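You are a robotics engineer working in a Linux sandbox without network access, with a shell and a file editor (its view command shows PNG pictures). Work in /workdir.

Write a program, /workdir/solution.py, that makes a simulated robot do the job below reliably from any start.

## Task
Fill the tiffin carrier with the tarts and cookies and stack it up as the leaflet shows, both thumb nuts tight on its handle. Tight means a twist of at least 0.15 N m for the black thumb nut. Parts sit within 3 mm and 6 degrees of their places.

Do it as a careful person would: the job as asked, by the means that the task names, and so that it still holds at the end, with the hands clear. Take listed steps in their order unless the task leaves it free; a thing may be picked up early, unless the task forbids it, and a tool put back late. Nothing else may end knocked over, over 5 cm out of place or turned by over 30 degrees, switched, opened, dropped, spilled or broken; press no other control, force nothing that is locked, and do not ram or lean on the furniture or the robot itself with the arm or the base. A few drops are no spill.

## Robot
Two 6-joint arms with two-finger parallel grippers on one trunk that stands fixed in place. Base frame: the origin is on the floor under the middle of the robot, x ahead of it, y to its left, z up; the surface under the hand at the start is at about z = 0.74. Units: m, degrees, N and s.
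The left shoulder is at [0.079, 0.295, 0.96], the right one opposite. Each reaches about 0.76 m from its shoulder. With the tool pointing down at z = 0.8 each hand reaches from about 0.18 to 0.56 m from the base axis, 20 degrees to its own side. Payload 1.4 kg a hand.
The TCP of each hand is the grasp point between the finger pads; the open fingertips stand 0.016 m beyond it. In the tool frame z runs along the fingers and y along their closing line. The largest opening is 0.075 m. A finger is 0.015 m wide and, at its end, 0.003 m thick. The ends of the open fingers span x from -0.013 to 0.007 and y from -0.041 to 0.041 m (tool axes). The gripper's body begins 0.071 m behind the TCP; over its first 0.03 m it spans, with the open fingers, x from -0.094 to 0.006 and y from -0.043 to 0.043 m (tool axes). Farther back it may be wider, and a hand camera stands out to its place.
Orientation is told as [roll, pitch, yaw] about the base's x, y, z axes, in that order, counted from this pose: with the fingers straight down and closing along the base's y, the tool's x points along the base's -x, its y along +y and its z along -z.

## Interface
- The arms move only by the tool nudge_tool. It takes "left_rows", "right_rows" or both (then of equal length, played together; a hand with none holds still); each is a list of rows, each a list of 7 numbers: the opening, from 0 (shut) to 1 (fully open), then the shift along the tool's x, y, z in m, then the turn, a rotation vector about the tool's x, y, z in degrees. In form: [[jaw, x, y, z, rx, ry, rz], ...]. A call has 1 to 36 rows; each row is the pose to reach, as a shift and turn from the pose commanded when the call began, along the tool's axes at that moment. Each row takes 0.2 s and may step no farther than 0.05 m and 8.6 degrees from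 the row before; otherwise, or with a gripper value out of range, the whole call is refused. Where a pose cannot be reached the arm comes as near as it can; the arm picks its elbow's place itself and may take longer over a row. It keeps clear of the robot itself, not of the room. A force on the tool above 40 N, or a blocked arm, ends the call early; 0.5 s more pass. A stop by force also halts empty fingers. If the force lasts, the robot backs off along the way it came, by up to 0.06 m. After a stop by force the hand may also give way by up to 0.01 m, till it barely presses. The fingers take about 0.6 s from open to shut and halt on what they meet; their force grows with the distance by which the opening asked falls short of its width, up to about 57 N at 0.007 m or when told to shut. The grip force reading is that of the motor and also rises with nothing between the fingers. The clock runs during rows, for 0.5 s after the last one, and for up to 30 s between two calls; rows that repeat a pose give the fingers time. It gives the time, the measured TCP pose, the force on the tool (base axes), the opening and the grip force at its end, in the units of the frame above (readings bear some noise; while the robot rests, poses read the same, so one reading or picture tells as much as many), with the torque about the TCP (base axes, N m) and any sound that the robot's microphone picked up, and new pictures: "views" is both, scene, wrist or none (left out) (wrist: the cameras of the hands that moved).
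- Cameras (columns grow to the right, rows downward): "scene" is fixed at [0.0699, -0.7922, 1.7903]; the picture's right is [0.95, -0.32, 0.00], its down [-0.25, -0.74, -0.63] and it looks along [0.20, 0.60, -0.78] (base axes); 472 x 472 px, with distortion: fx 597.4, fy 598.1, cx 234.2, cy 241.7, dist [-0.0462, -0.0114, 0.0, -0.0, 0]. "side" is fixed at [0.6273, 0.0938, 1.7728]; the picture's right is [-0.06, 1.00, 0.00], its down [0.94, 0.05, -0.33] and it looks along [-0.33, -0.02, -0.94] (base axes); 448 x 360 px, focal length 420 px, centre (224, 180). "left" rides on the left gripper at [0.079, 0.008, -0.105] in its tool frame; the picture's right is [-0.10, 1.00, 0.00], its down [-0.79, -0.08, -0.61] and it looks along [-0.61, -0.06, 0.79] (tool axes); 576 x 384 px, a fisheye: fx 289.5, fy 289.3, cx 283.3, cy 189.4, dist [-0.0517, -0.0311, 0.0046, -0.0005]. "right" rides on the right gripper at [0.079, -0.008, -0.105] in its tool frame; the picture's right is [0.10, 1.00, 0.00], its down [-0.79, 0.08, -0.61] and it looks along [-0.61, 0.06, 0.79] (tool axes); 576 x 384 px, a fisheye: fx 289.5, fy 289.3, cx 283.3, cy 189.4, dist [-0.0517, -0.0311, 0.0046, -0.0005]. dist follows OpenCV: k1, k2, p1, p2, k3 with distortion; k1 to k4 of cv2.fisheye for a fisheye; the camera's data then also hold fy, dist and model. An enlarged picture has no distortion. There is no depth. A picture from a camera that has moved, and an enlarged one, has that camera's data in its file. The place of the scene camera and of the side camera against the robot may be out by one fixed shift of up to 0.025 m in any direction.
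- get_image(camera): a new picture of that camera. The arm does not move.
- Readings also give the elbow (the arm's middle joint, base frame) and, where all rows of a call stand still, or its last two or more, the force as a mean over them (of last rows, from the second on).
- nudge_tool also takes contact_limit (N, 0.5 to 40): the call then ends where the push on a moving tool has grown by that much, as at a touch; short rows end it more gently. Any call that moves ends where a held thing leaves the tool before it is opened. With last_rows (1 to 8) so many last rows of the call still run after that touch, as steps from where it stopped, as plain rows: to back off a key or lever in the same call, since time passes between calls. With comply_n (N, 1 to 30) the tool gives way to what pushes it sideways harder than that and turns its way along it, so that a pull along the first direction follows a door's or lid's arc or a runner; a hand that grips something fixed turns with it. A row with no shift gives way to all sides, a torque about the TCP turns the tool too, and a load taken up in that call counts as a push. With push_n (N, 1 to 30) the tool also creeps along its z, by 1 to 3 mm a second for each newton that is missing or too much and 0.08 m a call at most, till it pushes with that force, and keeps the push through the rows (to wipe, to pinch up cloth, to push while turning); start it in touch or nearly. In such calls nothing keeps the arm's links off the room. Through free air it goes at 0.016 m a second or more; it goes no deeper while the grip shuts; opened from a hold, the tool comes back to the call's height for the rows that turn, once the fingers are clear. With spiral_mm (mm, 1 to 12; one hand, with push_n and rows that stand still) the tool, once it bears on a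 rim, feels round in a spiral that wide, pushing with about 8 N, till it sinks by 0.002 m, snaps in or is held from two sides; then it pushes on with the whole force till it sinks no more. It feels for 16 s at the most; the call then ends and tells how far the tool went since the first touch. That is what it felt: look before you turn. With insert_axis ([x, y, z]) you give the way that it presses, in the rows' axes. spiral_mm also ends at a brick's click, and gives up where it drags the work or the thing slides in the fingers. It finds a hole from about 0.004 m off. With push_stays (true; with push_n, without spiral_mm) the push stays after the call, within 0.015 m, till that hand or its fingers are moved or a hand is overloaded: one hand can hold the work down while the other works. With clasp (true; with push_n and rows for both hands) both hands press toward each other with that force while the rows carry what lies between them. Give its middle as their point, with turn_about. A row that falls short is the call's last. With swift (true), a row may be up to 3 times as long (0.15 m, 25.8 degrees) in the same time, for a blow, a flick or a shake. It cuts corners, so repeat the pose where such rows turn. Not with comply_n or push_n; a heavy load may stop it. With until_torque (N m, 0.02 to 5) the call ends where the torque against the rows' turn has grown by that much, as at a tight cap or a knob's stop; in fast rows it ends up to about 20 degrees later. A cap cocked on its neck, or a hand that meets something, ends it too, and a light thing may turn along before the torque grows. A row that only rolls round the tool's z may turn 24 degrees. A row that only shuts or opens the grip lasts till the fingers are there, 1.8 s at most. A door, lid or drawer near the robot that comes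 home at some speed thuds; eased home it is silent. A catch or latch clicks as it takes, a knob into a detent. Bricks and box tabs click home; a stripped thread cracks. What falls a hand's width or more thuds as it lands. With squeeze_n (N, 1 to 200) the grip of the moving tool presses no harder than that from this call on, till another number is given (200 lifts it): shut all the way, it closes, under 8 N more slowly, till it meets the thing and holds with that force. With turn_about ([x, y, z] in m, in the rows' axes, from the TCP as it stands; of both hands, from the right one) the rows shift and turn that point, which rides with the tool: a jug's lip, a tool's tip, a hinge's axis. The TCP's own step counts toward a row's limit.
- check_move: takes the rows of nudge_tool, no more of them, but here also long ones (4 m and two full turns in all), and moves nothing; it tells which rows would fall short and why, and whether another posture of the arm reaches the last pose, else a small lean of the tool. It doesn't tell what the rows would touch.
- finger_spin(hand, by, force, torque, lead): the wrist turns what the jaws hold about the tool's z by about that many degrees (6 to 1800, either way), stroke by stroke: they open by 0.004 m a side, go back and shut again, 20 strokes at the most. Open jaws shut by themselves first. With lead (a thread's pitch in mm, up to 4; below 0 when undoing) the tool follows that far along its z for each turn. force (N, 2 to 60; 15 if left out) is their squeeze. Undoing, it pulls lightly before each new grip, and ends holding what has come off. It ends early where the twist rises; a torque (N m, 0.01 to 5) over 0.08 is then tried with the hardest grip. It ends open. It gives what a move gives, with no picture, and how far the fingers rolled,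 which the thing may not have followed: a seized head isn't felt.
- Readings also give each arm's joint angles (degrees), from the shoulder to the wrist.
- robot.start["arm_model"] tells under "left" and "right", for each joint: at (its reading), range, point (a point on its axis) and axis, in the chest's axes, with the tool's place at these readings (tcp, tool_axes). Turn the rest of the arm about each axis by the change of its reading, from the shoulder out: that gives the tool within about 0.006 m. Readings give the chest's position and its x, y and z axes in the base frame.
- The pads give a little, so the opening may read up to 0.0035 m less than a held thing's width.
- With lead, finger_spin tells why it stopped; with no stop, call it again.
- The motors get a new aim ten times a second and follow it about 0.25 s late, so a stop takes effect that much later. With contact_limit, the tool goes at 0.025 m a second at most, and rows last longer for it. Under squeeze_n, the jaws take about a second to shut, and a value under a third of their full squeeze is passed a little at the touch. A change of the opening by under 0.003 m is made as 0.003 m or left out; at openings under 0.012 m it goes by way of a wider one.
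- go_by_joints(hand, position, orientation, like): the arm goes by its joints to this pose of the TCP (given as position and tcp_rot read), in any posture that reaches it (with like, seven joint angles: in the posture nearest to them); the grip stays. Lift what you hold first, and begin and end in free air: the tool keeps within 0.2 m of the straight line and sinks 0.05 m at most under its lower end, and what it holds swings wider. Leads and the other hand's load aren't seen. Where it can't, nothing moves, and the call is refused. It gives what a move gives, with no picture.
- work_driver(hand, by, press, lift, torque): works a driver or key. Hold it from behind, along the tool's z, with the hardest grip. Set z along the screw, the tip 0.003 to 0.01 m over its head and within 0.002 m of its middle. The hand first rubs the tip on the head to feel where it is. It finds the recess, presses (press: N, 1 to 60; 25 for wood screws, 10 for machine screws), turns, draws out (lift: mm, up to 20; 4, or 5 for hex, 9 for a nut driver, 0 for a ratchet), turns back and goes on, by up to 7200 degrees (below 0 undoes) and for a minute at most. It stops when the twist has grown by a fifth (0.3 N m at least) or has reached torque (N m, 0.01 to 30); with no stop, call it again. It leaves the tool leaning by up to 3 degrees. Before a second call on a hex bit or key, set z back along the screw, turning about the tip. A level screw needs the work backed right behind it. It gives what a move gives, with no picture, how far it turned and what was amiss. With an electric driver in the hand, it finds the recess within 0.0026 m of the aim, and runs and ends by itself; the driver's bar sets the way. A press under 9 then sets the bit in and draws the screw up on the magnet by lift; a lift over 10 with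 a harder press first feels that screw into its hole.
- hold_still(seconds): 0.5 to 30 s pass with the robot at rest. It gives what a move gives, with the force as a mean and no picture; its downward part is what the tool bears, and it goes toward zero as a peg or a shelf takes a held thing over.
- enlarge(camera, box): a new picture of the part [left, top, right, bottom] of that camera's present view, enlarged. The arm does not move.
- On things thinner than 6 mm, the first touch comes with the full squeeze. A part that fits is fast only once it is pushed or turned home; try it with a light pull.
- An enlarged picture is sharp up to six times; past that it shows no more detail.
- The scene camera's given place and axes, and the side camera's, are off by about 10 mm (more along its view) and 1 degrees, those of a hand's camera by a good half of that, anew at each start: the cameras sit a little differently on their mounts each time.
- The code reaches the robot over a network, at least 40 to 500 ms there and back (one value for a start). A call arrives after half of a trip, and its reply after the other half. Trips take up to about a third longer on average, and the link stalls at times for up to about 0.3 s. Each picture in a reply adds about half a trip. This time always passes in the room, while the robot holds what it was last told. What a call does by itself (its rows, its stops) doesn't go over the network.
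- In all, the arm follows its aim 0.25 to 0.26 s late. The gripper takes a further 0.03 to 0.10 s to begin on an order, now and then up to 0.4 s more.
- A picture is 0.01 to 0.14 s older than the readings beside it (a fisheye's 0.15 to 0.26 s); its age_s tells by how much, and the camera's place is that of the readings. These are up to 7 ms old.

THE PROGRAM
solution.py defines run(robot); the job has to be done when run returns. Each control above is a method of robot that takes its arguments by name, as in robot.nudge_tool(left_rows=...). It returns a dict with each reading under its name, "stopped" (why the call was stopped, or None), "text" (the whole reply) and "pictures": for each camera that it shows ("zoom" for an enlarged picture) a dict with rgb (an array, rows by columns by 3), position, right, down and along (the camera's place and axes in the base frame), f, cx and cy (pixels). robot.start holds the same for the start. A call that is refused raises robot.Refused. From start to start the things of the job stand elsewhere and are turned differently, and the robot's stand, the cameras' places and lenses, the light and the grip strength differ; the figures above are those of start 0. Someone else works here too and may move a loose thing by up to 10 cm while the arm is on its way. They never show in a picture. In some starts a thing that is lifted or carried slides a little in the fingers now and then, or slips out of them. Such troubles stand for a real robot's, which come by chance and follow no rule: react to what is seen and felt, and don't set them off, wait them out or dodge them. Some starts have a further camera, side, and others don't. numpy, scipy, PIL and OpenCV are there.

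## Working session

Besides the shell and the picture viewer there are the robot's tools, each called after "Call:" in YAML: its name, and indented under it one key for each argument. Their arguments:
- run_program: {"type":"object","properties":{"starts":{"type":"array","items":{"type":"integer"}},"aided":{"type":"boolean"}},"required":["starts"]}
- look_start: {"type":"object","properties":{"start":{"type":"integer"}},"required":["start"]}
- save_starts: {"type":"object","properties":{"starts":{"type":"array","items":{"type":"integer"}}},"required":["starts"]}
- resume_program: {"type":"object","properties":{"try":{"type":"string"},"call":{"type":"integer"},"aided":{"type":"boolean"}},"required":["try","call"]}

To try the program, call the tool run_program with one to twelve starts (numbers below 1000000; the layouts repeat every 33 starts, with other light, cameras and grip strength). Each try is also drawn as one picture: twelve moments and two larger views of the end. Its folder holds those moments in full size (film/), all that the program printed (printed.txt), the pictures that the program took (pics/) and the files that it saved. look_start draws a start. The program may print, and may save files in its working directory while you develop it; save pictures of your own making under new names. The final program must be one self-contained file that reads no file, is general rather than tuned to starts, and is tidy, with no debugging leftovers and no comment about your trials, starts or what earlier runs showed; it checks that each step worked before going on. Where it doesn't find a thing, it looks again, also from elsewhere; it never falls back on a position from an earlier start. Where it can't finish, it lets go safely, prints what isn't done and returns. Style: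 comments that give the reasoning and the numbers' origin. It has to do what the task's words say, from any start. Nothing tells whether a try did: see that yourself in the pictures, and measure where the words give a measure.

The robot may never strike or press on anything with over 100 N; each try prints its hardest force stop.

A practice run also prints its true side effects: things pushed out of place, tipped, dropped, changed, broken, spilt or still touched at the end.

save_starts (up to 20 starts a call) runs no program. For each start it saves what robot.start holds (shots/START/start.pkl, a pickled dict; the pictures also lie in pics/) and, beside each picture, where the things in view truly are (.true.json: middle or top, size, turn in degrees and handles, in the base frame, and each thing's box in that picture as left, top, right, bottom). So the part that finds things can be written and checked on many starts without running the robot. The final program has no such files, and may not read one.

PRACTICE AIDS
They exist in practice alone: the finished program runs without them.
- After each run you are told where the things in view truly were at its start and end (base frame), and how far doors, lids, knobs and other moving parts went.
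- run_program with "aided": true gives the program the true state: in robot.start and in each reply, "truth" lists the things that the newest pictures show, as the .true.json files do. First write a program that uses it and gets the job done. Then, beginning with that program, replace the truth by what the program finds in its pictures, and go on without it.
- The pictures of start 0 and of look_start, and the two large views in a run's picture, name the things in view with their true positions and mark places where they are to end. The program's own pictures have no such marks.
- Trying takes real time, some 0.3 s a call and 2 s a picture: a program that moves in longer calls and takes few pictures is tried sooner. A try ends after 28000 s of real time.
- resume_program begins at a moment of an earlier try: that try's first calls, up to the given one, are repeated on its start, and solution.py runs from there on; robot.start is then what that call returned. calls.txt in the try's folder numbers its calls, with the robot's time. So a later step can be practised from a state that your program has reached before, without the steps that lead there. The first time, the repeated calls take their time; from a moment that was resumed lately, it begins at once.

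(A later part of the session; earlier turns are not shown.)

```bash
cd /workdir; cat src/g_room.py src/h_plan.py src/l_run.py
```

```text
# ---------------------------------------------------------------------------------------------
# What stands where, and the ways through it.
# ---------------------------------------------------------------------------------------------
# The robot's own body with the margin that check_move keeps: the beam, and a column under each shoulder.
BODY = np.concatenate([np.c_[centres, np.full(len(centres), radius)] for centres, radius in (
    (grid([0.155], span(0.55, 0.01), np.linspace(0.807, 0.84, 4)), 0.01),
    (grid(np.arange(0.03, 0.15, 0.02), span(0.56, 0.02), [0.835]), 0.015),
    (grid([0.06], [-0.3, 0.3], np.arange(0.85, 1.06, 0.03)), 0.055))])
# Where the left hand looks from (point, yaw, tilt); the right one mirrors it. Together they show each
# place within reach at least twice, over the height of the finished carrier, from postures of all kinds.
LOOKOUTS = (((0.24, 0.28, 0.96), 0, 0), ((0.25, 0.07, 0.96), -10, 0), ((0.28, 0.2, 0.96), 0, -15), ((0.40, 0.10, 0.96), 30, 5),
            ((0.48, 0.08, 1.0), -40, 25), ((0.40, 0.35, 0.96), -60, 0), ((0.48, 0.28, 1.02), 0, 20), ((0.48, 0.36, 0.96), 55, 15))
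REST = (0.2, 0.47, 0.97), 50, 0
LARGE = (*TIERS, "lid", "handle")
KINDS = {name: "tier" if name in TIERS else name for name in LARGE}
# Where each part's underside comes to lie, above the base's.
LEVELS = {name: z * MM for name, z in zip((*LARGE, "nut"), (8, 38, 68, 97.6, 105.3, 112))}
SURE = 0.2  # a small part's doubt stays under this unless it lies oddly


class Room:
    def __init__(self, robot):
        self.arms = [Arm(robot, side) for side in ("left", "right")]
        self.carrier = None  # the base with all that is stacked on it
        self.stacked = []  # the names of those parts
        self.filling = []  # the poses, in the carrier's frame, of the pastries in the open tier
        self.loose = []
        self.mirages = []  # places where a small part seemed to be, and a close look showed none
        self.clutter, self.board, self.bare = np.zeros((0, 4)), None, None

    def other(self, arm):
        return self.arms[1 - self.arms.index(arm)]

    def things(self, but=None):
        filling = [Thing("filling", "pastry", self.carrier.T @ T) for T in self.filling]
        return [t for t in (self.carrier, *self.loose, *filling) if t and t is not but]

    def balls(self, but=None):
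        return np.concatenate([BODY, self.clutter] + [t.balls() for t in self.things(but)])

    def neighbours(self, thing, view):
        """The things that may hide a piece of this one in the view."""
        sight = line(view.eye, thing.middle)[0]
        return [t for t in self.things(thing) if norm(sight - t.middle).min() < t.shape.radius + thing.shape.radius]

    def in_carrier(self, thing):
        return thing is not self.carrier and norm((thing.middle - pos(self.carrier.T))[:2]) < 50 * MM

    def floor_under(self, thing):
        if self.in_carrier(thing) and self.stacked and self.stacked[-1] in TIERS:
            return self.carrier.T[2, 3] + LEVELS[self.stacked[-1]] + TIER_FLOOR
        return TABLE + BOARD_HEIGHT * self.board[cell_of(thing.middle)]

    @staticmethod
    def own_pose(arm, point, yaw, tilt):
        side = 1 if arm.side == "left" else -1
        return tool(np.multiply(point, [1, side, 1]), yaw * side, tilt)

    def way_to(self, arm, goal, opening, berth):
        """Three legs of poses: straight up, across by the joints at the least height that is clear, and straight down."""
        start, load, balls = arm.T, arm.load, self.balls(arm.load)
        balls[len(BODY):, 3] += berth
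        hands = {Gripper.at(arm.width), Gripper.at(arm.width if load else opening)}

        def clear(T):
            if any(hand.lowest(T) < TABLE + 0.02 or hand.clearance(T, near_balls(balls, pos(T))) < 0.012 for hand in hands):
                return False
            if not load:
                return True
            there = load.at(T @ arm.held)
            under, own = balls[norm(balls[:, :2] - there.middle[:2]) < load.shape.radius + 0.015 + berth], there.balls()
            return (under[:, 2] + under[:, 3]).max(initial=TABLE) + 0.012 < (own[:, 2] - own[:, 3]).min()

        for height in np.arange(min(start[2, 3], goal[2, 3]), 1.1, 0.015):
            up, down = ([arm.within_reach(lifted(T, h)) for h in np.arange(0, max(height - T[2, 3], 0) + 0.01, 0.015)]
                        for T in (start, goal))
            a, b = arm.angles_for(up[-1]), arm.angles_for(down[-1])
            across = [arm.pose_at(angles) for angles in np.linspace(a, b, 2 + int(abs(b - a).max() / 2.5))]
            if all(map(clear, across)):
                return up[1:], across[1:], down[-2::-1]

    def route(self, arm, goal, opening):
        """Go to goal leg by leg, since the arm cuts corners. It sags on the way, so things get 12 mm more berth if they can."""
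        legs = self.way_to(arm, goal, opening, 0.012) or self.way_to(arm, goal, opening, 0.0)
        if not legs:
            raise Failed("there is no clear way for the %s hand" % arm.side)
        for k, leg in enumerate(legs):
            last = not any(legs[k + 1:])
            if leg and not arm.follow(leg[:-1] + [goal] if last else leg, rest=0, shake=last):
                raise Failed("the %s hand was stopped on its way: %s" % (arm.side, arm.reply["stopped"]))
            arm.opening = opening  # the fingers spread only once they are up

    def go(self, arm, goal, opening=None):
        """Go to goal with the other hand out of the way, and have the fingers at this opening there."""
        self.park(self.other(arm))
        d, opening = gap(arm.T, goal), opening or arm.opening
        if norm(d[:3]) < 0.012 and norm(d[3:]) < 10:
            arm.opening = opening
            arm.follow([goal], rest=0, shake=True)
        else:
            self.route(arm, goal, opening)

    def park(self, arm):
        rest = self.own_pose(arm, *REST)
        if norm(pos(rest) - pos(arm.T)) > 0.03:
            self.route(arm, rest, arm.opening)

    def tour(self, sway):
        """A picture from each lookout; sway shifts them all, for another look."""
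        pictures = []
        for arm in self.arms:
            for point, yaw, tilt in LOOKOUTS:
                self.go(arm, arm.within_reach(self.own_pose(arm, np.add(point, [0, 0.04 * sway, 0]), yaw + 20 * sway, tilt)), OPEN)
                pictures.append((arm, arm.picture()))
        return pictures

    def first_survey(self):
        """Calibrate the cameras and the arms, and find everything."""
        pictures = []
        for sway in (0, 1, -1):
            pictures += self.tour(sway)
            for arm in self.arms:
                arm.find_mount([picture for owner, picture in pictures if owner is arm])
                arm.set_errors(np.zeros(9))
            views = [arm.view_of(picture, OPEN) for arm, picture in pictures]
            align_views(self.arms, views)
            found = find_things(views, ("base", *LARGE))
            if sum(not t.small for t in found) == 6:
                break
        sure = [t for t in found if t.doubt < SURE]
        if not any(t.name == "base" for t in sure):
            raise Failed("the carrier's base is not to be seen")
        adjust(self.arms, views, sure)
        self.carrier = next(t for t in found if t.name == "base")
        self.clutter, self.board, self.bare = find_clutter(views, sure)
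        self.take_stock([t for t in found if t is not self.carrier])

    def survey(self, sway):
        """Find again all that stands on the table."""
        views = [arm.view_of(picture, OPEN) for arm, picture in self.tour(sway)]
        top = LEVELS[(*LARGE, "nut")[min(len(self.stacked), 3)]]
        for carrier in find_again(self.carrier, top, views):
            self.carrier.T = min(carrier.T @ SYMMETRIES["base"], key=lambda T: norm(gap(T, self.carrier.T)[3:]))
        self.take_stock(find_things(views, [name for name in LARGE if name not in self.stacked], [self.carrier]))

    def take_stock(self, found):
        for thing in found:
            if thing.small:
                thing.T = flat([*pos(thing.T)[:2], self.floor_under(thing)])
                thing.doubt += any(norm(thing.middle[:2] - xy) < 0.01 for xy in self.mirages)
        # The carrier may hide a part from the lookouts, so one that was there is kept in mind till a close look rules it out.
        for known in self.loose:
            again = any(norm(t.middle - known.middle) < 0.02 if known.small else t.name == known.name for t in found)
            if known.doubt <= SURE and not again and not self.in_carrier(known):
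                known.doubt = SURE
                found.append(known)
        self.loose = found


# ---------------------------------------------------------------------------------------------
# Choosing the arm, the grasp and, where one move will not do, a place on the table in between.
# ---------------------------------------------------------------------------------------------
HOVER, CLOSE = 45 * MM, 14 * MM  # the heights over a grasp from which the part is looked at
MIDDLE = np.array([0.41, 0.0])  # here both hands reach well from many sides
# A small part let go at up to 24 degrees falls upright. One that stood on its head is laid on its side first.
LEANS = {0: 0, 12: 0.7, 24: 3, 82: 25, 88: 26, 94: 28, 100: 34}
# The places of the pastries: in the middle of each of a tier's four compartments, 31.5 mm from its axis.
COMPARTMENTS = [shift(a * 22.3 * MM, b * 22.3 * MM, TIER_FLOOR) for a in SIDES for b in SIDES]


class Move:
    """An arm takes a part that stands at the pose start and sets it at end."""

    def __init__(self, cost=np.inf, arm=None, grasp=None, start=None, end=None):
        self.cost, self.arm, self.grasp, self.start, self.end = cost, arm, grasp, start, end


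class Planner(Room):
    def on_carrier(self, thing, T):
        """Whether T is a small part's place in a tier or on a rod."""
        return thing.small and norm((pos(T) - pos(self.carrier.T))[:2]) < ROD_X + 5 * MM

    def opening_for(self, thing, grasp):
        return grasp.parting if self.on_carrier(thing, thing.T) else grasp.opening

    def takes(self, thing, T):
        """All the ways to take the thing at pose T, the cheapest first."""
        starts, moves, inside = T @ SYMMETRIES[thing.kind], [], self.on_carrier(thing, T)
        balls = self.balls(thing)
        balls = near_balls(balls, pos(T)) if thing.small else balls
        for arm in self.arms:
            for grasp in GRASPS[thing.kind]:
                poses, opening = starts @ grasp.T, self.opening_for(thing.at(T), grasp)
                cost, i = best_pose(arm, poses, opening, balls, HOVER, grasp.cost + (slant_cost(poses) if inside else 0))
                if i is not None:
                    moves.append(Move(cost, arm, grasp, starts[i]))
        return sorted(moves, key=lambda move: move.cost)

    def best_move(self, thing, takes, ends, rise, extra=0.0):
        """The cheapest move to one of the poses ends, to which the thing comes down from rise above."""
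        balls, inside, best = near_balls(self.balls(thing), pos(ends[0]), 0.33), self.on_carrier(thing, ends[0]), Move()
        for take in takes:
            if take.cost >= best.cost:
                break
            poses = ends @ take.grasp.T
            costs = extra + (slant_cost(poses) if inside else 0)
            cost, i = best_pose(take.arm, poses, take.grasp.parting, balls, rise, costs, most=best.cost - take.cost)
            if i is not None:
                best = Move(take.cost + cost, take.arm, take.grasp, take.start, ends[i])
        return best

    def free_places(self, thing, yaws, count):
        """Rows of cost and pose for places on the bare table with room for the thing, the nearest to the middle first."""
        free = self.bare & ~footprint([t for t in self.things(thing) if not self.in_carrier(t)], 0)
        room = cv2.distanceTransform(free.astype(np.uint8), cv2.DIST_L2, 5) * CELL
        spots, rows = GROUND[::4, ::4][room[::4, ::4] > 0.03], []
        for yaw, cost in yaws.items():
            balls = moved_balls(turn(z=yaw), thing.shape.balls[::3])
            spare = (room[cell_of(spots[:, None] + balls[:, :2])] - balls[:, 3]).min(1)
            costs = cost + (norm(spots - MIDDLE) / 0.08) ** 2 + (np.maximum(0.035 - spare, 0) / 0.015) ** 2
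            rows += [(c, flat([*xy, TABLE], yaw)) for c, xy in zip(costs[spare > 0.012], spots[spare > 0.012])]
        chosen = []
        for cost, T in sorted(rows, key=lambda row: row[0]):
            if len(chosen) < count and all(norm(gap(T, other) * [25, 25, 0, 0, 0, 0.04]) > 1 for _, other in chosen):
                chosen.append((cost, T))
        return chosen

    def move_aside(self, thing, takes, ends=None, rise=0.0):
        """The best move to the table, costed with the move from there to one of the poses ends, if these are given."""
        poses, extra, best = SYMMETRIES[thing.kind], 0.0, Move()
        if thing.small:
            leaning = [resting(thing.at(turn(y=s * a) @ shift(*-thing.shape.middle)), 0).T for a in LEANS for s in SIDES]
            poses, extra = np.concatenate([ROUND @ T for T in leaning]), np.repeat(list(LEANS.values()), 2 * len(ROUND))
        yaws = dict.fromkeys([0] if thing.small else range(0, 180, 30), 0.0)
        for cost, place in self.free_places(thing, yaws, 5 if thing.small else 8):
            move = self.best_move(thing, takes, place @ poses, HOVER, extra)
            if move.cost < best.cost:
                move.cost += 0.1 * cost
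                if ends is not None:
                    move.cost += self.best_move(thing, self.takes(thing, place), ends, rise).cost
                best = min(best, move, key=lambda m: m.cost)
        return best

    def viewpoints(self, point):
        """Arms and poses from which to look steeply down on a point: the best, then others from other sides."""
        # The point is to lie midway between the fingertips and the picture's far edge, 18 degrees off the fingers' way.
        sight = turn(y=-18)[:3, 2]
        poses = np.concatenate([shift(*point) @ ROUND @ tool([0, 0, 0], 0, tilt) @ shift(*-(CAMERA + distance * sight))
                                for distance in (0.17, 0.21, 0.25) for tilt in (-10, *TILTS)])
        balls, eyes = near_balls(self.balls(), point, 0.4), poses[:, :3, :3] @ CAMERA + poses[:, :3, 3] - point
        extra = 8 * (1 - unit(eyes)[:, 2]) + 10 * norm(eyes)
        while True:
            (_, i), arm = min(((best_pose(arm, poses, OPEN, balls, 0.0, extra, point), arm) for arm in self.arms), key=lambda o: o[0][0])
            if i is None:
                return
            yield arm, poses[i]
            extra[poses[:, :3, 1] @ poses[i, :3, 1] > 0.7] = np.inf


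# ---------------------------------------------------------------------------------------------
# The whole job, and getting over setbacks.
# ---------------------------------------------------------------------------------------------
SETBACKS = 7  # a step is given up after so many


class Job(Fastener):
    def open_steps(self):
        """The leaflet's steps that are still to do, each in words and as a piece of work toward it."""
        steps = [(self.carrier, "finding the parts", self.first_survey), (self.seated, "setting the base ready", self.seat_base)]
        for k, name in enumerate(LARGE):
            steps.append((name in self.stacked, "the %s" % (name + " tier" if name in TIERS else name), partial(self.stack, name)))
            if name in TIERS:
                steps.append((self.filled > k, "the four %s pastries" % PASTRIES[k], partial(self.fill, PASTRIES[k])))
        steps += [(len(self.nuts) == 2, "putting on the nuts", self.start_nut), (self.tight, "tightening the nuts", self.fasten)]
        return [(words, work) for done, words, work in steps if not done]

    def empty_hands(self):
        for arm in self.arms:
            if arm.load:
                arm.grip(0)  # time for the fingers to close if the part has gone
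                if not arm.holds():
                    self.loose, arm.load = [t for t in self.loose if t is not arm.load], None
            if arm.opening == 0 and not arm.load:
                arm.grip(min(arm.width + 9 * MM, OPEN))
        for arm in self.arms:
            if arm.load:
                self.check_load(arm, arm.look(arm.load.corners(15 * MM)))
                move = self.move_aside(arm.load, [Move(0.0, arm, arm.grasp)])
                self.put_down(arm, move.end if move.arm else arm.origin)

    def recover(self, sway):
        """Set down what is held and find out how things stand, on the table and on the carrier."""
        self.empty_hands()
        if not self.carrier:
            return
        self.survey(sway)
        for name in LARGE[len(self.stacked):][:1]:
            # The part that is due and isn't on the table may have slid down the rods.
            if self.filled >= min(len(self.stacked), 3) and all(t.name != name for t in self.loose):
                self.check_stacked(self.go_to_see(raised(self.carrier.T, LEVELS[name] + 0.01)), name)
        if self.stacked and self.stacked[-1] in TIERS:
            self.review()
        if "handle" in self.stacked:
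            for owner in self.arms:
                self.nuts.setdefault(owner, ROD_TOP - 8 * MM)
                if not self.look_at_nut(self.go_to_see(self.nut_of(owner).T), owner):
                    del self.nuts[owner]

    def go_to_see(self, T):
        for arm, pose in self.viewpoints(pos(T)):
            self.go(arm, pose, OPEN)
            return arm
        raise Failed("no hand can get a view of the carrier")

    def do(self, troubles):
        """Work through the steps; troubles are the errors that count as a setback."""
        setbacks, sound = {}, True
        while self.open_steps():
            words, work = self.open_steps()[0]
            try:
                if sound:
                    work()
                else:
                    self.recover(sway=setbacks.get(words, 1) % 3 - 1)
                sound = True
            except troubles as trouble:
                print("Setback with %s: %s." % (words, trouble))
                setbacks[words], sound = setbacks.get(words, 0) + 1, False
                if setbacks[words] > SETBACKS:
                    return

    def withdraw(self, troubles):
        for action in [self.empty_hands] * 3 + [partial(self.park, arm) for arm in self.arms]:
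            try:
                action()
            except troubles as trouble:
                print("Setback in withdrawing: %s." % trouble)


def run(robot):
    job, troubles = Job(robot), (Failed, robot.Refused)
    job.do(troubles)
    job.withdraw(troubles)
    undone = [words for words, _ in job.open_steps()]
    print("Not done: %s." % ", ".join(undone) if undone else "The carrier is filled and stacked, and both nuts are tight.")
```

```bash
cd /workdir; cat src/i_hand.py src/j_job.py
```

```text
# ---------------------------------------------------------------------------------------------
# Picking up and setting down, each step checked by eye.
# ---------------------------------------------------------------------------------------------
SEEN = 0.35  # true fits have edges under 0.5 to 0.9 of their outline, false ones under less than 0.3


def refit(thing, view, spread, steps, others=()):
    """Fit the thing to the view (spread in mm and degrees); it stays as it was if the view doesn't bear it out."""
    T, support = fit(thing, [view], np.multiply(spread, [MM, MM, MM, 1, 1, 1]), others, steps)
    if support > SEEN:
        thing.T = T
    return support > SEEN


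def squashed(arm):
    """The pastry in the hand: it is as narrow as the opening along the closing line, and else keeps its shape."""
    pastry, way = arm.load, arm.held[1, :3]
    squash = np.eye(4)
    squash[:3, :3] -= max(1 - arm.width / arm.grasp.width, 0) * np.outer(way, way)
    return Thing(pastry.name, pastry.kind, pastry.T, Shape(Placed(pastry.shape.solids[0], squash)))


class Handler(Planner):
    def refit_standing(self, thing, view, others=None):
        """Refit a part that stands where it was last seen; from another posture it seems up to 8 mm off, in height too."""
        others = others or self.neighbours(thing, view)
        if not thing.small:
            thing.T = levelled(thing.T) if lean(thing.T) < 4 else thing.T
            return refit(thing, view, [5, 5, 4, 0.7, 0.7, 3], steps_around(view, thing.middle, 9 * MM, 9 * MM, MM, 4.5), others)
        steps = steps_around(view, thing.middle, 12 * MM, 6 * MM, MM)
        if lean(thing.T) > 9:
            return refit(thing, view, [4, 4, 4, 3, 3, 3], steps, others)
        thing.T = levelled(thing.T)
        if self.in_carrier(thing):  # there the carrier, in the same picture, tells the floor's height
            thing.T[2, 3] = self.floor_under(thing)
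            return refit(thing, view, [5, 5, 0.3, 0.5, 0.5, 0.5], grid(span(9 * MM, MM), span(9 * MM, MM), [0], [0], [0], [0]), others)
        return refit(thing, view, [4, 4, 4, 1, 1, 1], steps, others)

    def look_at_carrier(self, arm, thing):
        """A view of a thing with the carrier's parts at about its height; the carrier is refitted to it."""
        points = self.carrier.balls()[:, :3]
        below = np.maximum(thing.middle[2] - points[:, 2], points[:, 2] - thing.middle[2] + 0.01)
        view = arm.look(np.r_[thing.corners(8 * MM), points[below < max(below.min() + 0.02, 0.045)]])
        if not self.refit_standing(self.carrier, view):
            raise Lost("the carrier is not at its place")
        return view

    def look_at_part(self, arm, thing):
        """Refit a standing part to a new picture, and tell whether it is there."""
        inside = thing.small and self.in_carrier(thing)
        return self.refit_standing(thing, self.look_at_carrier(arm, thing) if inside else arm.look(thing.corners(10 * MM)))

    def inspect(self, arm, thing):
        """Find out what a small part is and how it lies, if need be from further sides; forget it if there is none."""
        found, viewpoints = [], self.viewpoints(thing.middle)
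        while arm:
            view = arm.look(thing.corners(14 * MM))
            found.append(examine(thing, view, self.neighbours(thing, view)))
            seen, score, lead = max(found, key=lambda f: f[1] + min(f[2], 0.15))
            if score > 0.5 and lead > 0.08 or len(found) == (3 if score > 0.25 else 2):
                break
            last = arm.T[:3, 1]
            arm, pose = next((found for found in viewpoints if found[1][:3, 1] @ last < 0.8), (None, None))
            if arm:
                self.go(arm, pose, OPEN)
        if score > 0.3:
            thing.name, thing.T, thing.examined, thing.doubt = seen.name, seen.T, True, 0.0
            return
        self.loose.remove(thing)
        self.mirages.append(thing.middle[:2])
        if thing.doubt < SURE:
            raise Lost("the %s is not at its place" % thing.name)

    def pick(self, thing, move):
        """Take the thing up. Gives False, with nothing touched, if a look calls for a new plan."""
        arm, grasp = move.arm, move.grasp
        thing.T = move.start
        self.go(arm, lifted(thing.T @ grasp.T, HOVER), self.opening_for(thing, grasp))
        if not thing.examined:
            self.inspect(arm, thing)
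            return False
        for height in (CLOSE, 0.0):
            if not self.look_at_part(arm, thing):
                arm.follow([lifted(arm.T, HOVER - CLOSE)])
                if not thing.small:
                    self.loose = [t for t in self.loose if t is not thing]
                    raise Lost("the %s is not at its place" % thing.name)
                thing.examined = False
                return False
            goal = lifted(thing.T @ grasp.T, height)
            if not arm.follow([goal], pace=0.01, rest=0, shake=True):
                raise Failed("the hand met something over the %s" % thing.name)
            arm.settle(goal, within=2.5 * MM if height else 1.4 * MM)
        if thing.small:
            self.look_at_part(arm, thing)  # its size tells best how far off it is, and a grip spoils that
        arm.grasp, arm.origin = grasp, thing.T
        arm.grip(0, squeeze_n=SQUEEZE.get(thing.kind, 200))
        if not arm.holds():
            arm.grip(self.opening_for(thing, grasp))
            raise Failed("the fingers did not close on the %s" % thing.name)
        arm.load, arm.held = thing, inv(arm.T) @ thing.T
        arm.follow([lifted(arm.T, HOVER)], pace=0.012)
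        self.check_load(arm, arm.look(thing.corners(10 * MM)))
        return True

    def check_load(self, arm, view):
        """See that the part is in the hand, and how; where something hides it, the fingers still feel it."""
        if not arm.holds():
            raise Lost("the %s is no longer in the hand" % arm.load.name)
        if not self.refit_load(arm, view, 6 * MM):
            self.refit_load(arm, view, 12 * MM)

    def refit_load(self, arm, view, reach):
        """Find the part in the hand, where it may have slid by up to reach."""
        thing = arm.load
        seen = squashed(arm) if thing.kind == "pastry" else thing.at(thing.T)
        spin = {"pastry": 6, "nut": 0.5}.get(thing.kind, 3)
        steps = steps_around(view, thing.middle, reach, 6 * MM, MM, 0 if thing.small else 3)
        if not refit(seen, view, [3, 3, 3, spin, spin, spin], steps, self.neighbours(thing, view)):
            return False
        if thing.small:  # its tilt is seen too roughly to steer by, and so is a pastry's distance
            way = unit(seen.middle - view.eye)
            middle = view.eye + way * norm(thing.middle - view.eye) if thing.kind == "pastry" else seen.middle
            seen.T = shift(*(middle - thing.middle)) @ thing.T
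        thing.T, arm.held = seen.T, inv(arm.T) @ seen.T
        return True

    def let_go(self, arm):
        """Open the fingers no wider than it takes, and rise."""
        arm.load = None
        for more in (0, 3 * MM, 6 * MM):
            arm.grip(arm.grasp.parting + more)
            if arm.width > arm.grasp.parting - 1.5 * MM:
                break
        arm.follow([lifted(arm.T, HOVER)], pace=0.01, rest=0, shake=True)

    def put_down(self, arm, place):
        """Set the part in the hand on the table, having seen that the place is still bare."""
        thing = arm.load
        self.go(arm, raised(place, HOVER) @ inv(arm.held))
        view = arm.look(np.r_[thing.corners(8 * MM), thing.at(place).corners(15 * MM)])
        self.check_load(arm, view)
        points = ground(0)[footprint([thing.at(place)], 6 * MM) & self.bare]
        for other in self.things():
            points = points[~other.shape.hides(apply(inv(other.T), points), apply(inv(other.T), view.eye))]
        points = points[sees_well(view, points)]
        # A part that has come there would colour over 200 square mm.
        if len(points) and (norm(tint_at(view, points)[:, :2]) > 0.2).sum() * CELL ** 2 > 200 * MM ** 2:
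            self.bare = self.bare & ~footprint([thing.at(place)], 0)
            raise Lost("something lies where the %s was to go" % thing.name)
        # The hand's height is known to some 5 mm here. A small part had better fall by that than be pressed by it.
        arm.follow([raised(place, 3 * MM * thing.small) @ inv(arm.held)], pace=0.008, rest=2)
        self.let_go(arm)
        thing.T, thing.examined = place, not thing.small

    def choose(self, name):
        """The part of this name to be taken next, or else the small part most likely to have been misnamed."""
        named = [t for t in self.loose if t.name == name]
        if named:
            return min(named, key=lambda t: (not self.in_carrier(t), not t.examined, t.doubt))
        doubtful = [t for t in self.loose if not t.examined and t.doubt > SURE / 2 and name not in LARGE]
        if not doubtful:
            raise Lost("no %s is to be seen" % name)
        return max(doubtful, key=lambda t: t.doubt)

    def fetch(self, name, places, rise):
        """Take up a part of this name so that it can go to one of these places in the carrier; gives the arm and the place."""
        for _ in range(14):
            thing = self.choose(name)
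            if self.in_carrier(thing):
                places = sorted(places, key=lambda place: norm(pos(self.carrier.T @ place) - pos(thing.T)))[:1]
            takes = self.takes(thing, thing.T)
            ends = np.concatenate([self.carrier.T @ place @ SYMMETRIES[thing.kind] for place in places])
            move = direct = self.best_move(thing, takes, ends, rise)
            if not thing.examined and takes:
                move = direct if direct.arm else takes[0]
            elif direct.cost > 17 + 20 * self.in_carrier(thing):  # two easy moves and the trouble of the second cost about that much
                aside = self.move_aside(thing, takes, ends, rise)
                move = aside if aside.cost + 7 < direct.cost else direct
            if not move.arm:
                if thing.doubt < SURE:
                    raise Failed("no hand can bring the %s to its place" % name)
                self.loose.remove(thing)
                continue
            carrier = self.carrier.T
            if self.pick(thing, move):
                if move is direct:
                    return move.arm, inv(carrier) @ move.end
                self.put_down(move.arm, move.end)
        raise Failed("the %s could not be taken" % name)
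# ---------------------------------------------------------------------------------------------
# The job.
# ---------------------------------------------------------------------------------------------
HOLES = {"tier": 21 * MM, "lid": 0.0, "handle": 0.0, "nut": 0.0}  # how high up on a part its holes begin
BERTH = 13 * MM  # a part is brought over the carrier so high above what it could strike
IN_PLACE = 1.8 * MM  # the task's 3 mm, less twice the error of a fit


def stack_on(shape, kind, T):
    return Shape(*shape.solids, *[Placed(solid, T) for solid in SHAPES[kind].solids])


class Stacker(Handler):
    def __init__(self, robot):
        super().__init__(robot)
        self.filled = 0  # how many tiers have been seen to be rightly filled
        self.rounds = 0  # how often the open tier has been found wanting

    def look_at_work(self, arm):
        """Find the part in the hand and the carrier in one picture, so that the arm's errors cancel between them."""
        self.check_load(arm, self.look_at_carrier(arm, arm.load))

    def aim(self, arm, place, height=0.0):
        """The tool pose that brings the part in the hand height over its place in the carrier."""
        return self.carrier.T @ raised(place, height) @ inv(arm.held)

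    def misses(self, thing, place):
        """By how much each of the part's holes is off its rod's tip, in the carrier's frame."""
        holes = np.array([[ROD_X * s, 0, HOLES[thing.kind]] for s in ((0,) if thing.small else SIDES)])
        return apply(inv(self.carrier.T) @ thing.T, holes) - np.c_[apply(place, holes)[:, :2], np.full(len(holes), ROD_TOP)]

    def hover(self, arm, place, height):
        """Bring the part in the hand straight over its place; the arm gets there up to 8 mm off, and its camera tells how."""
        self.go(arm, self.aim(arm, place, height))
        self.look_at_work(arm)
        arm.settle(self.aim(arm, place, height), within=1.5 * MM, tries=2)

    def thread(self, arm, place):
        """Get the part's holes over the tips of the rods."""
        thing = arm.load
        tips = ROD_TOP - HOLES[thing.kind] - place[2, 3]
        self.hover(arm, place, ROD_TOP - place[2, 3] + BERTH)
        for attempt in range(8):
            arm.follow([self.aim(arm, place, tips + 3 * MM)], pace=0.008, rest=0, shake=True)
            for _ in range(3):
                arm.settle(self.aim(arm, place, tips + 3 * MM), within=0.6 * MM, tries=2)
                self.look_at_work(arm)
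                if norm(self.misses(thing, place)[:, :2]).max() < 0.9 * MM:
                    break
            # Press 7 mm past the tips: friction swallows 2, and the rest would take 6 N. A circling that dies away finds a hole just missed.
            radius = 3 * MM if thing.small else min(attempt, 2) * MM
            start, d = arm.T, gap(thing.T, self.carrier.T @ raised(place, tips - 7 * MM))[:3]
            circles = radius * np.r_[0, 0, 0.6, np.linspace(1, 0.15, 16 if radius else 2), 0]
            arm.play_poses(start, [shift(*d * min(1, (k + 1) / 3)) @ shift(r * math.cos(1.1 * k), r * math.sin(1.1 * k)) @ start
                                   for k, r in enumerate(circles)])
            self.look_at_work(arm)
            if self.misses(thing, place)[:, 2].max() < -2 * MM:
                # A part that is on the rods follows a little farther; one that only seemed so stays behind or slips aside.
                arm.press(4 * MM)
                d[2] -= 4 * MM
                self.look_at_work(arm)
                misses = self.misses(thing, place)
                if misses[:, 2].max() < -4.5 * MM and norm(misses[:, :2]).max() < 4 * MM:
                    return
            arm.press(d[2])
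        raise Failed("the %s would not go onto the rods" % thing.name)

    def stack(self, name):
        """Put a tier, the lid or the handle on."""
        arm, place = self.fetch(name, [shift(z=LEVELS[name])], ROD_TOP - LEVELS[name] + BERTH)
        thing = arm.load
        self.thread(arm, place)
        for _ in range(4):
            arm.follow([self.aim(arm, place, 2 * MM)], pace=0.006, contact_limit=12)
            self.look_at_work(arm)
            if (inv(self.carrier.T) @ thing.T)[2, 3] < LEVELS[name] + 5 * MM:
                break
        arm.follow([self.aim(arm, place, -1.5 * MM)], pace=0.004)
        self.let_go(arm)
        self.loose.remove(thing)
        self.check_stacked(arm, name)

    def check_stacked(self, arm, name):
        """See that this part lies in its place on the carrier, and count it as part of the carrier."""
        place = shift(z=LEVELS[name])
        thing = Thing(name, KINDS[name], self.carrier.T @ place)
        view = arm.look(np.r_[thing.corners(10 * MM), thing.at(self.carrier.T).corners()])
        whole = Thing("base", "base", self.carrier.T, stack_on(self.carrier.shape, thing.kind, place))
        refit(whole, view, [4, 4, 4, 0.7, 0.7, 2], steps_around(view, whole.middle, 5 * MM, 6 * MM, MM, 1.5))
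        self.carrier.T, thing.T = whole.T, whole.T @ place
        refit(self.carrier, view, [1, 1, 2, 0.3, 0.3, 0.5], None, [thing])
        seen = refit(thing, view, [1, 1, 4, 2, 2, 1], grid([0], [0], span(12 * MM, MM), [0], [0], [0]), [self.carrier])
        d = gap(self.carrier.T @ place, thing.T)
        if not seen or norm(d[:3]) > 3 * MM or norm(d[3:]) > 3:
            raise Failed("the %s does not sit in its place" % thing.name)
        self.stacked.append(name)
        self.carrier.shape, self.filling = whole.shape, []

    def compartments(self):
        return [raised(T, LEVELS[self.stacked[-1]]) for T in COMPARTMENTS]

    def put_in(self, name):
        """Put one pastry into the open tier."""
        free = [T for T in self.compartments() if all(norm(pos(T) - pos(other)) > 0.015 for other in self.filling)]
        height = TIER_HEIGHT - TIER_FLOOR + BERTH
        arm, place = self.fetch(name, free, height)
        thing = arm.load
        self.hover(arm, place, height)
        # One camera can't tell how far off the pastry in the hand is, but once it stands on the floor, that height does.
        # So it is pressed down lightly and looked at, and if need be eased up and set again.
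        for k, depth in enumerate((7.5 * MM, 6 * MM, 6 * MM)):
            if k:
                arm.press(-6 * MM)
            arm.follow([self.aim(arm, place, 3 * MM)], pace=0.008, rest=0, shake=True)
            arm.settle(self.aim(arm, place, 3 * MM), within=0.6 * MM, tries=2)
            arm.press(depth)
            view, seen = self.look_at_carrier(arm, thing), squashed(arm)
            if not (arm.holds() and self.refit_standing(seen, view, self.neighbours(thing, view))):
                break
            thing.T, arm.held = seen.T, inv(arm.T) @ seen.T
            if norm(gap(thing.T, self.carrier.T @ place)[:2]) < 1.1 * MM:
                break
        self.let_go(arm)
        thing.T = self.carrier.T @ place
        if self.look_at_part(arm, thing):
            self.filling.append(inv(self.carrier.T) @ thing.T)
            self.loose.remove(thing)
        else:
            self.review()

    def review(self):
        """Look into the open tier from above. A pastry that is off its place counts as loose again."""
        places, found, name = self.compartments(), {}, PASTRIES[len(self.stacked) - 1]
        self.loose = [t for t in self.loose if not self.in_carrier(t)]
        tier = Thing("tier", "tier", raised(self.carrier.T, LEVELS[self.stacked[-1]]))
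        for _, (arm, pose) in zip(range(3), self.viewpoints(tier.middle)):
            self.go(arm, pose, OPEN)
            self.look_at_carrier(arm, tier)
            for k, place in enumerate(places):
                upright = Thing(name, "pastry", self.carrier.T @ place)
                view = arm.look(upright.corners(12 * MM))
                seen, score, lead = examine(upright, view, [self.carrier])
                if lead < 0.1:  # from straight above, a chocolate tart looks much the same either way up
                    seen = upright
                if score > max(0.3, found.get(k, (0,))[0]) and self.refit_standing(seen, view, [self.carrier]):
                    found[k] = score, inv(self.carrier.T) @ seen.T
            if sum(score > 0.45 for score, _ in found.values()) >= max(len(self.filling), 1):
                break
        # Each round of setting straight may disturb another pastry, so the bar comes down toward the task's own.
        allowed, self.filling = min(IN_PLACE + 0.25 * MM * self.rounds, 2.8 * MM), []
        for k, (_, T) in found.items():
            if lean(T) < 6 and norm(pos(T) - pos(places[k])) < allowed:
                self.filling.append(T)
            else:
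                self.loose.append(Thing(name, "pastry", self.carrier.T @ T))
                self.loose[-1].examined = True
        self.filled = len(self.stacked) - (len(self.filling) < 4)

    def fill(self, name):
        """A piece of work on the open tier: the next pastry, or the check of all four."""
        if len(self.filling) < 4:
            return self.put_in(name)
        self.review()
        self.rounds = self.rounds + 1 if len(self.filling) < 4 else 0
        if self.rounds > 6:
            raise Failed("the %s pastries do not all sit in their places" % name)
```

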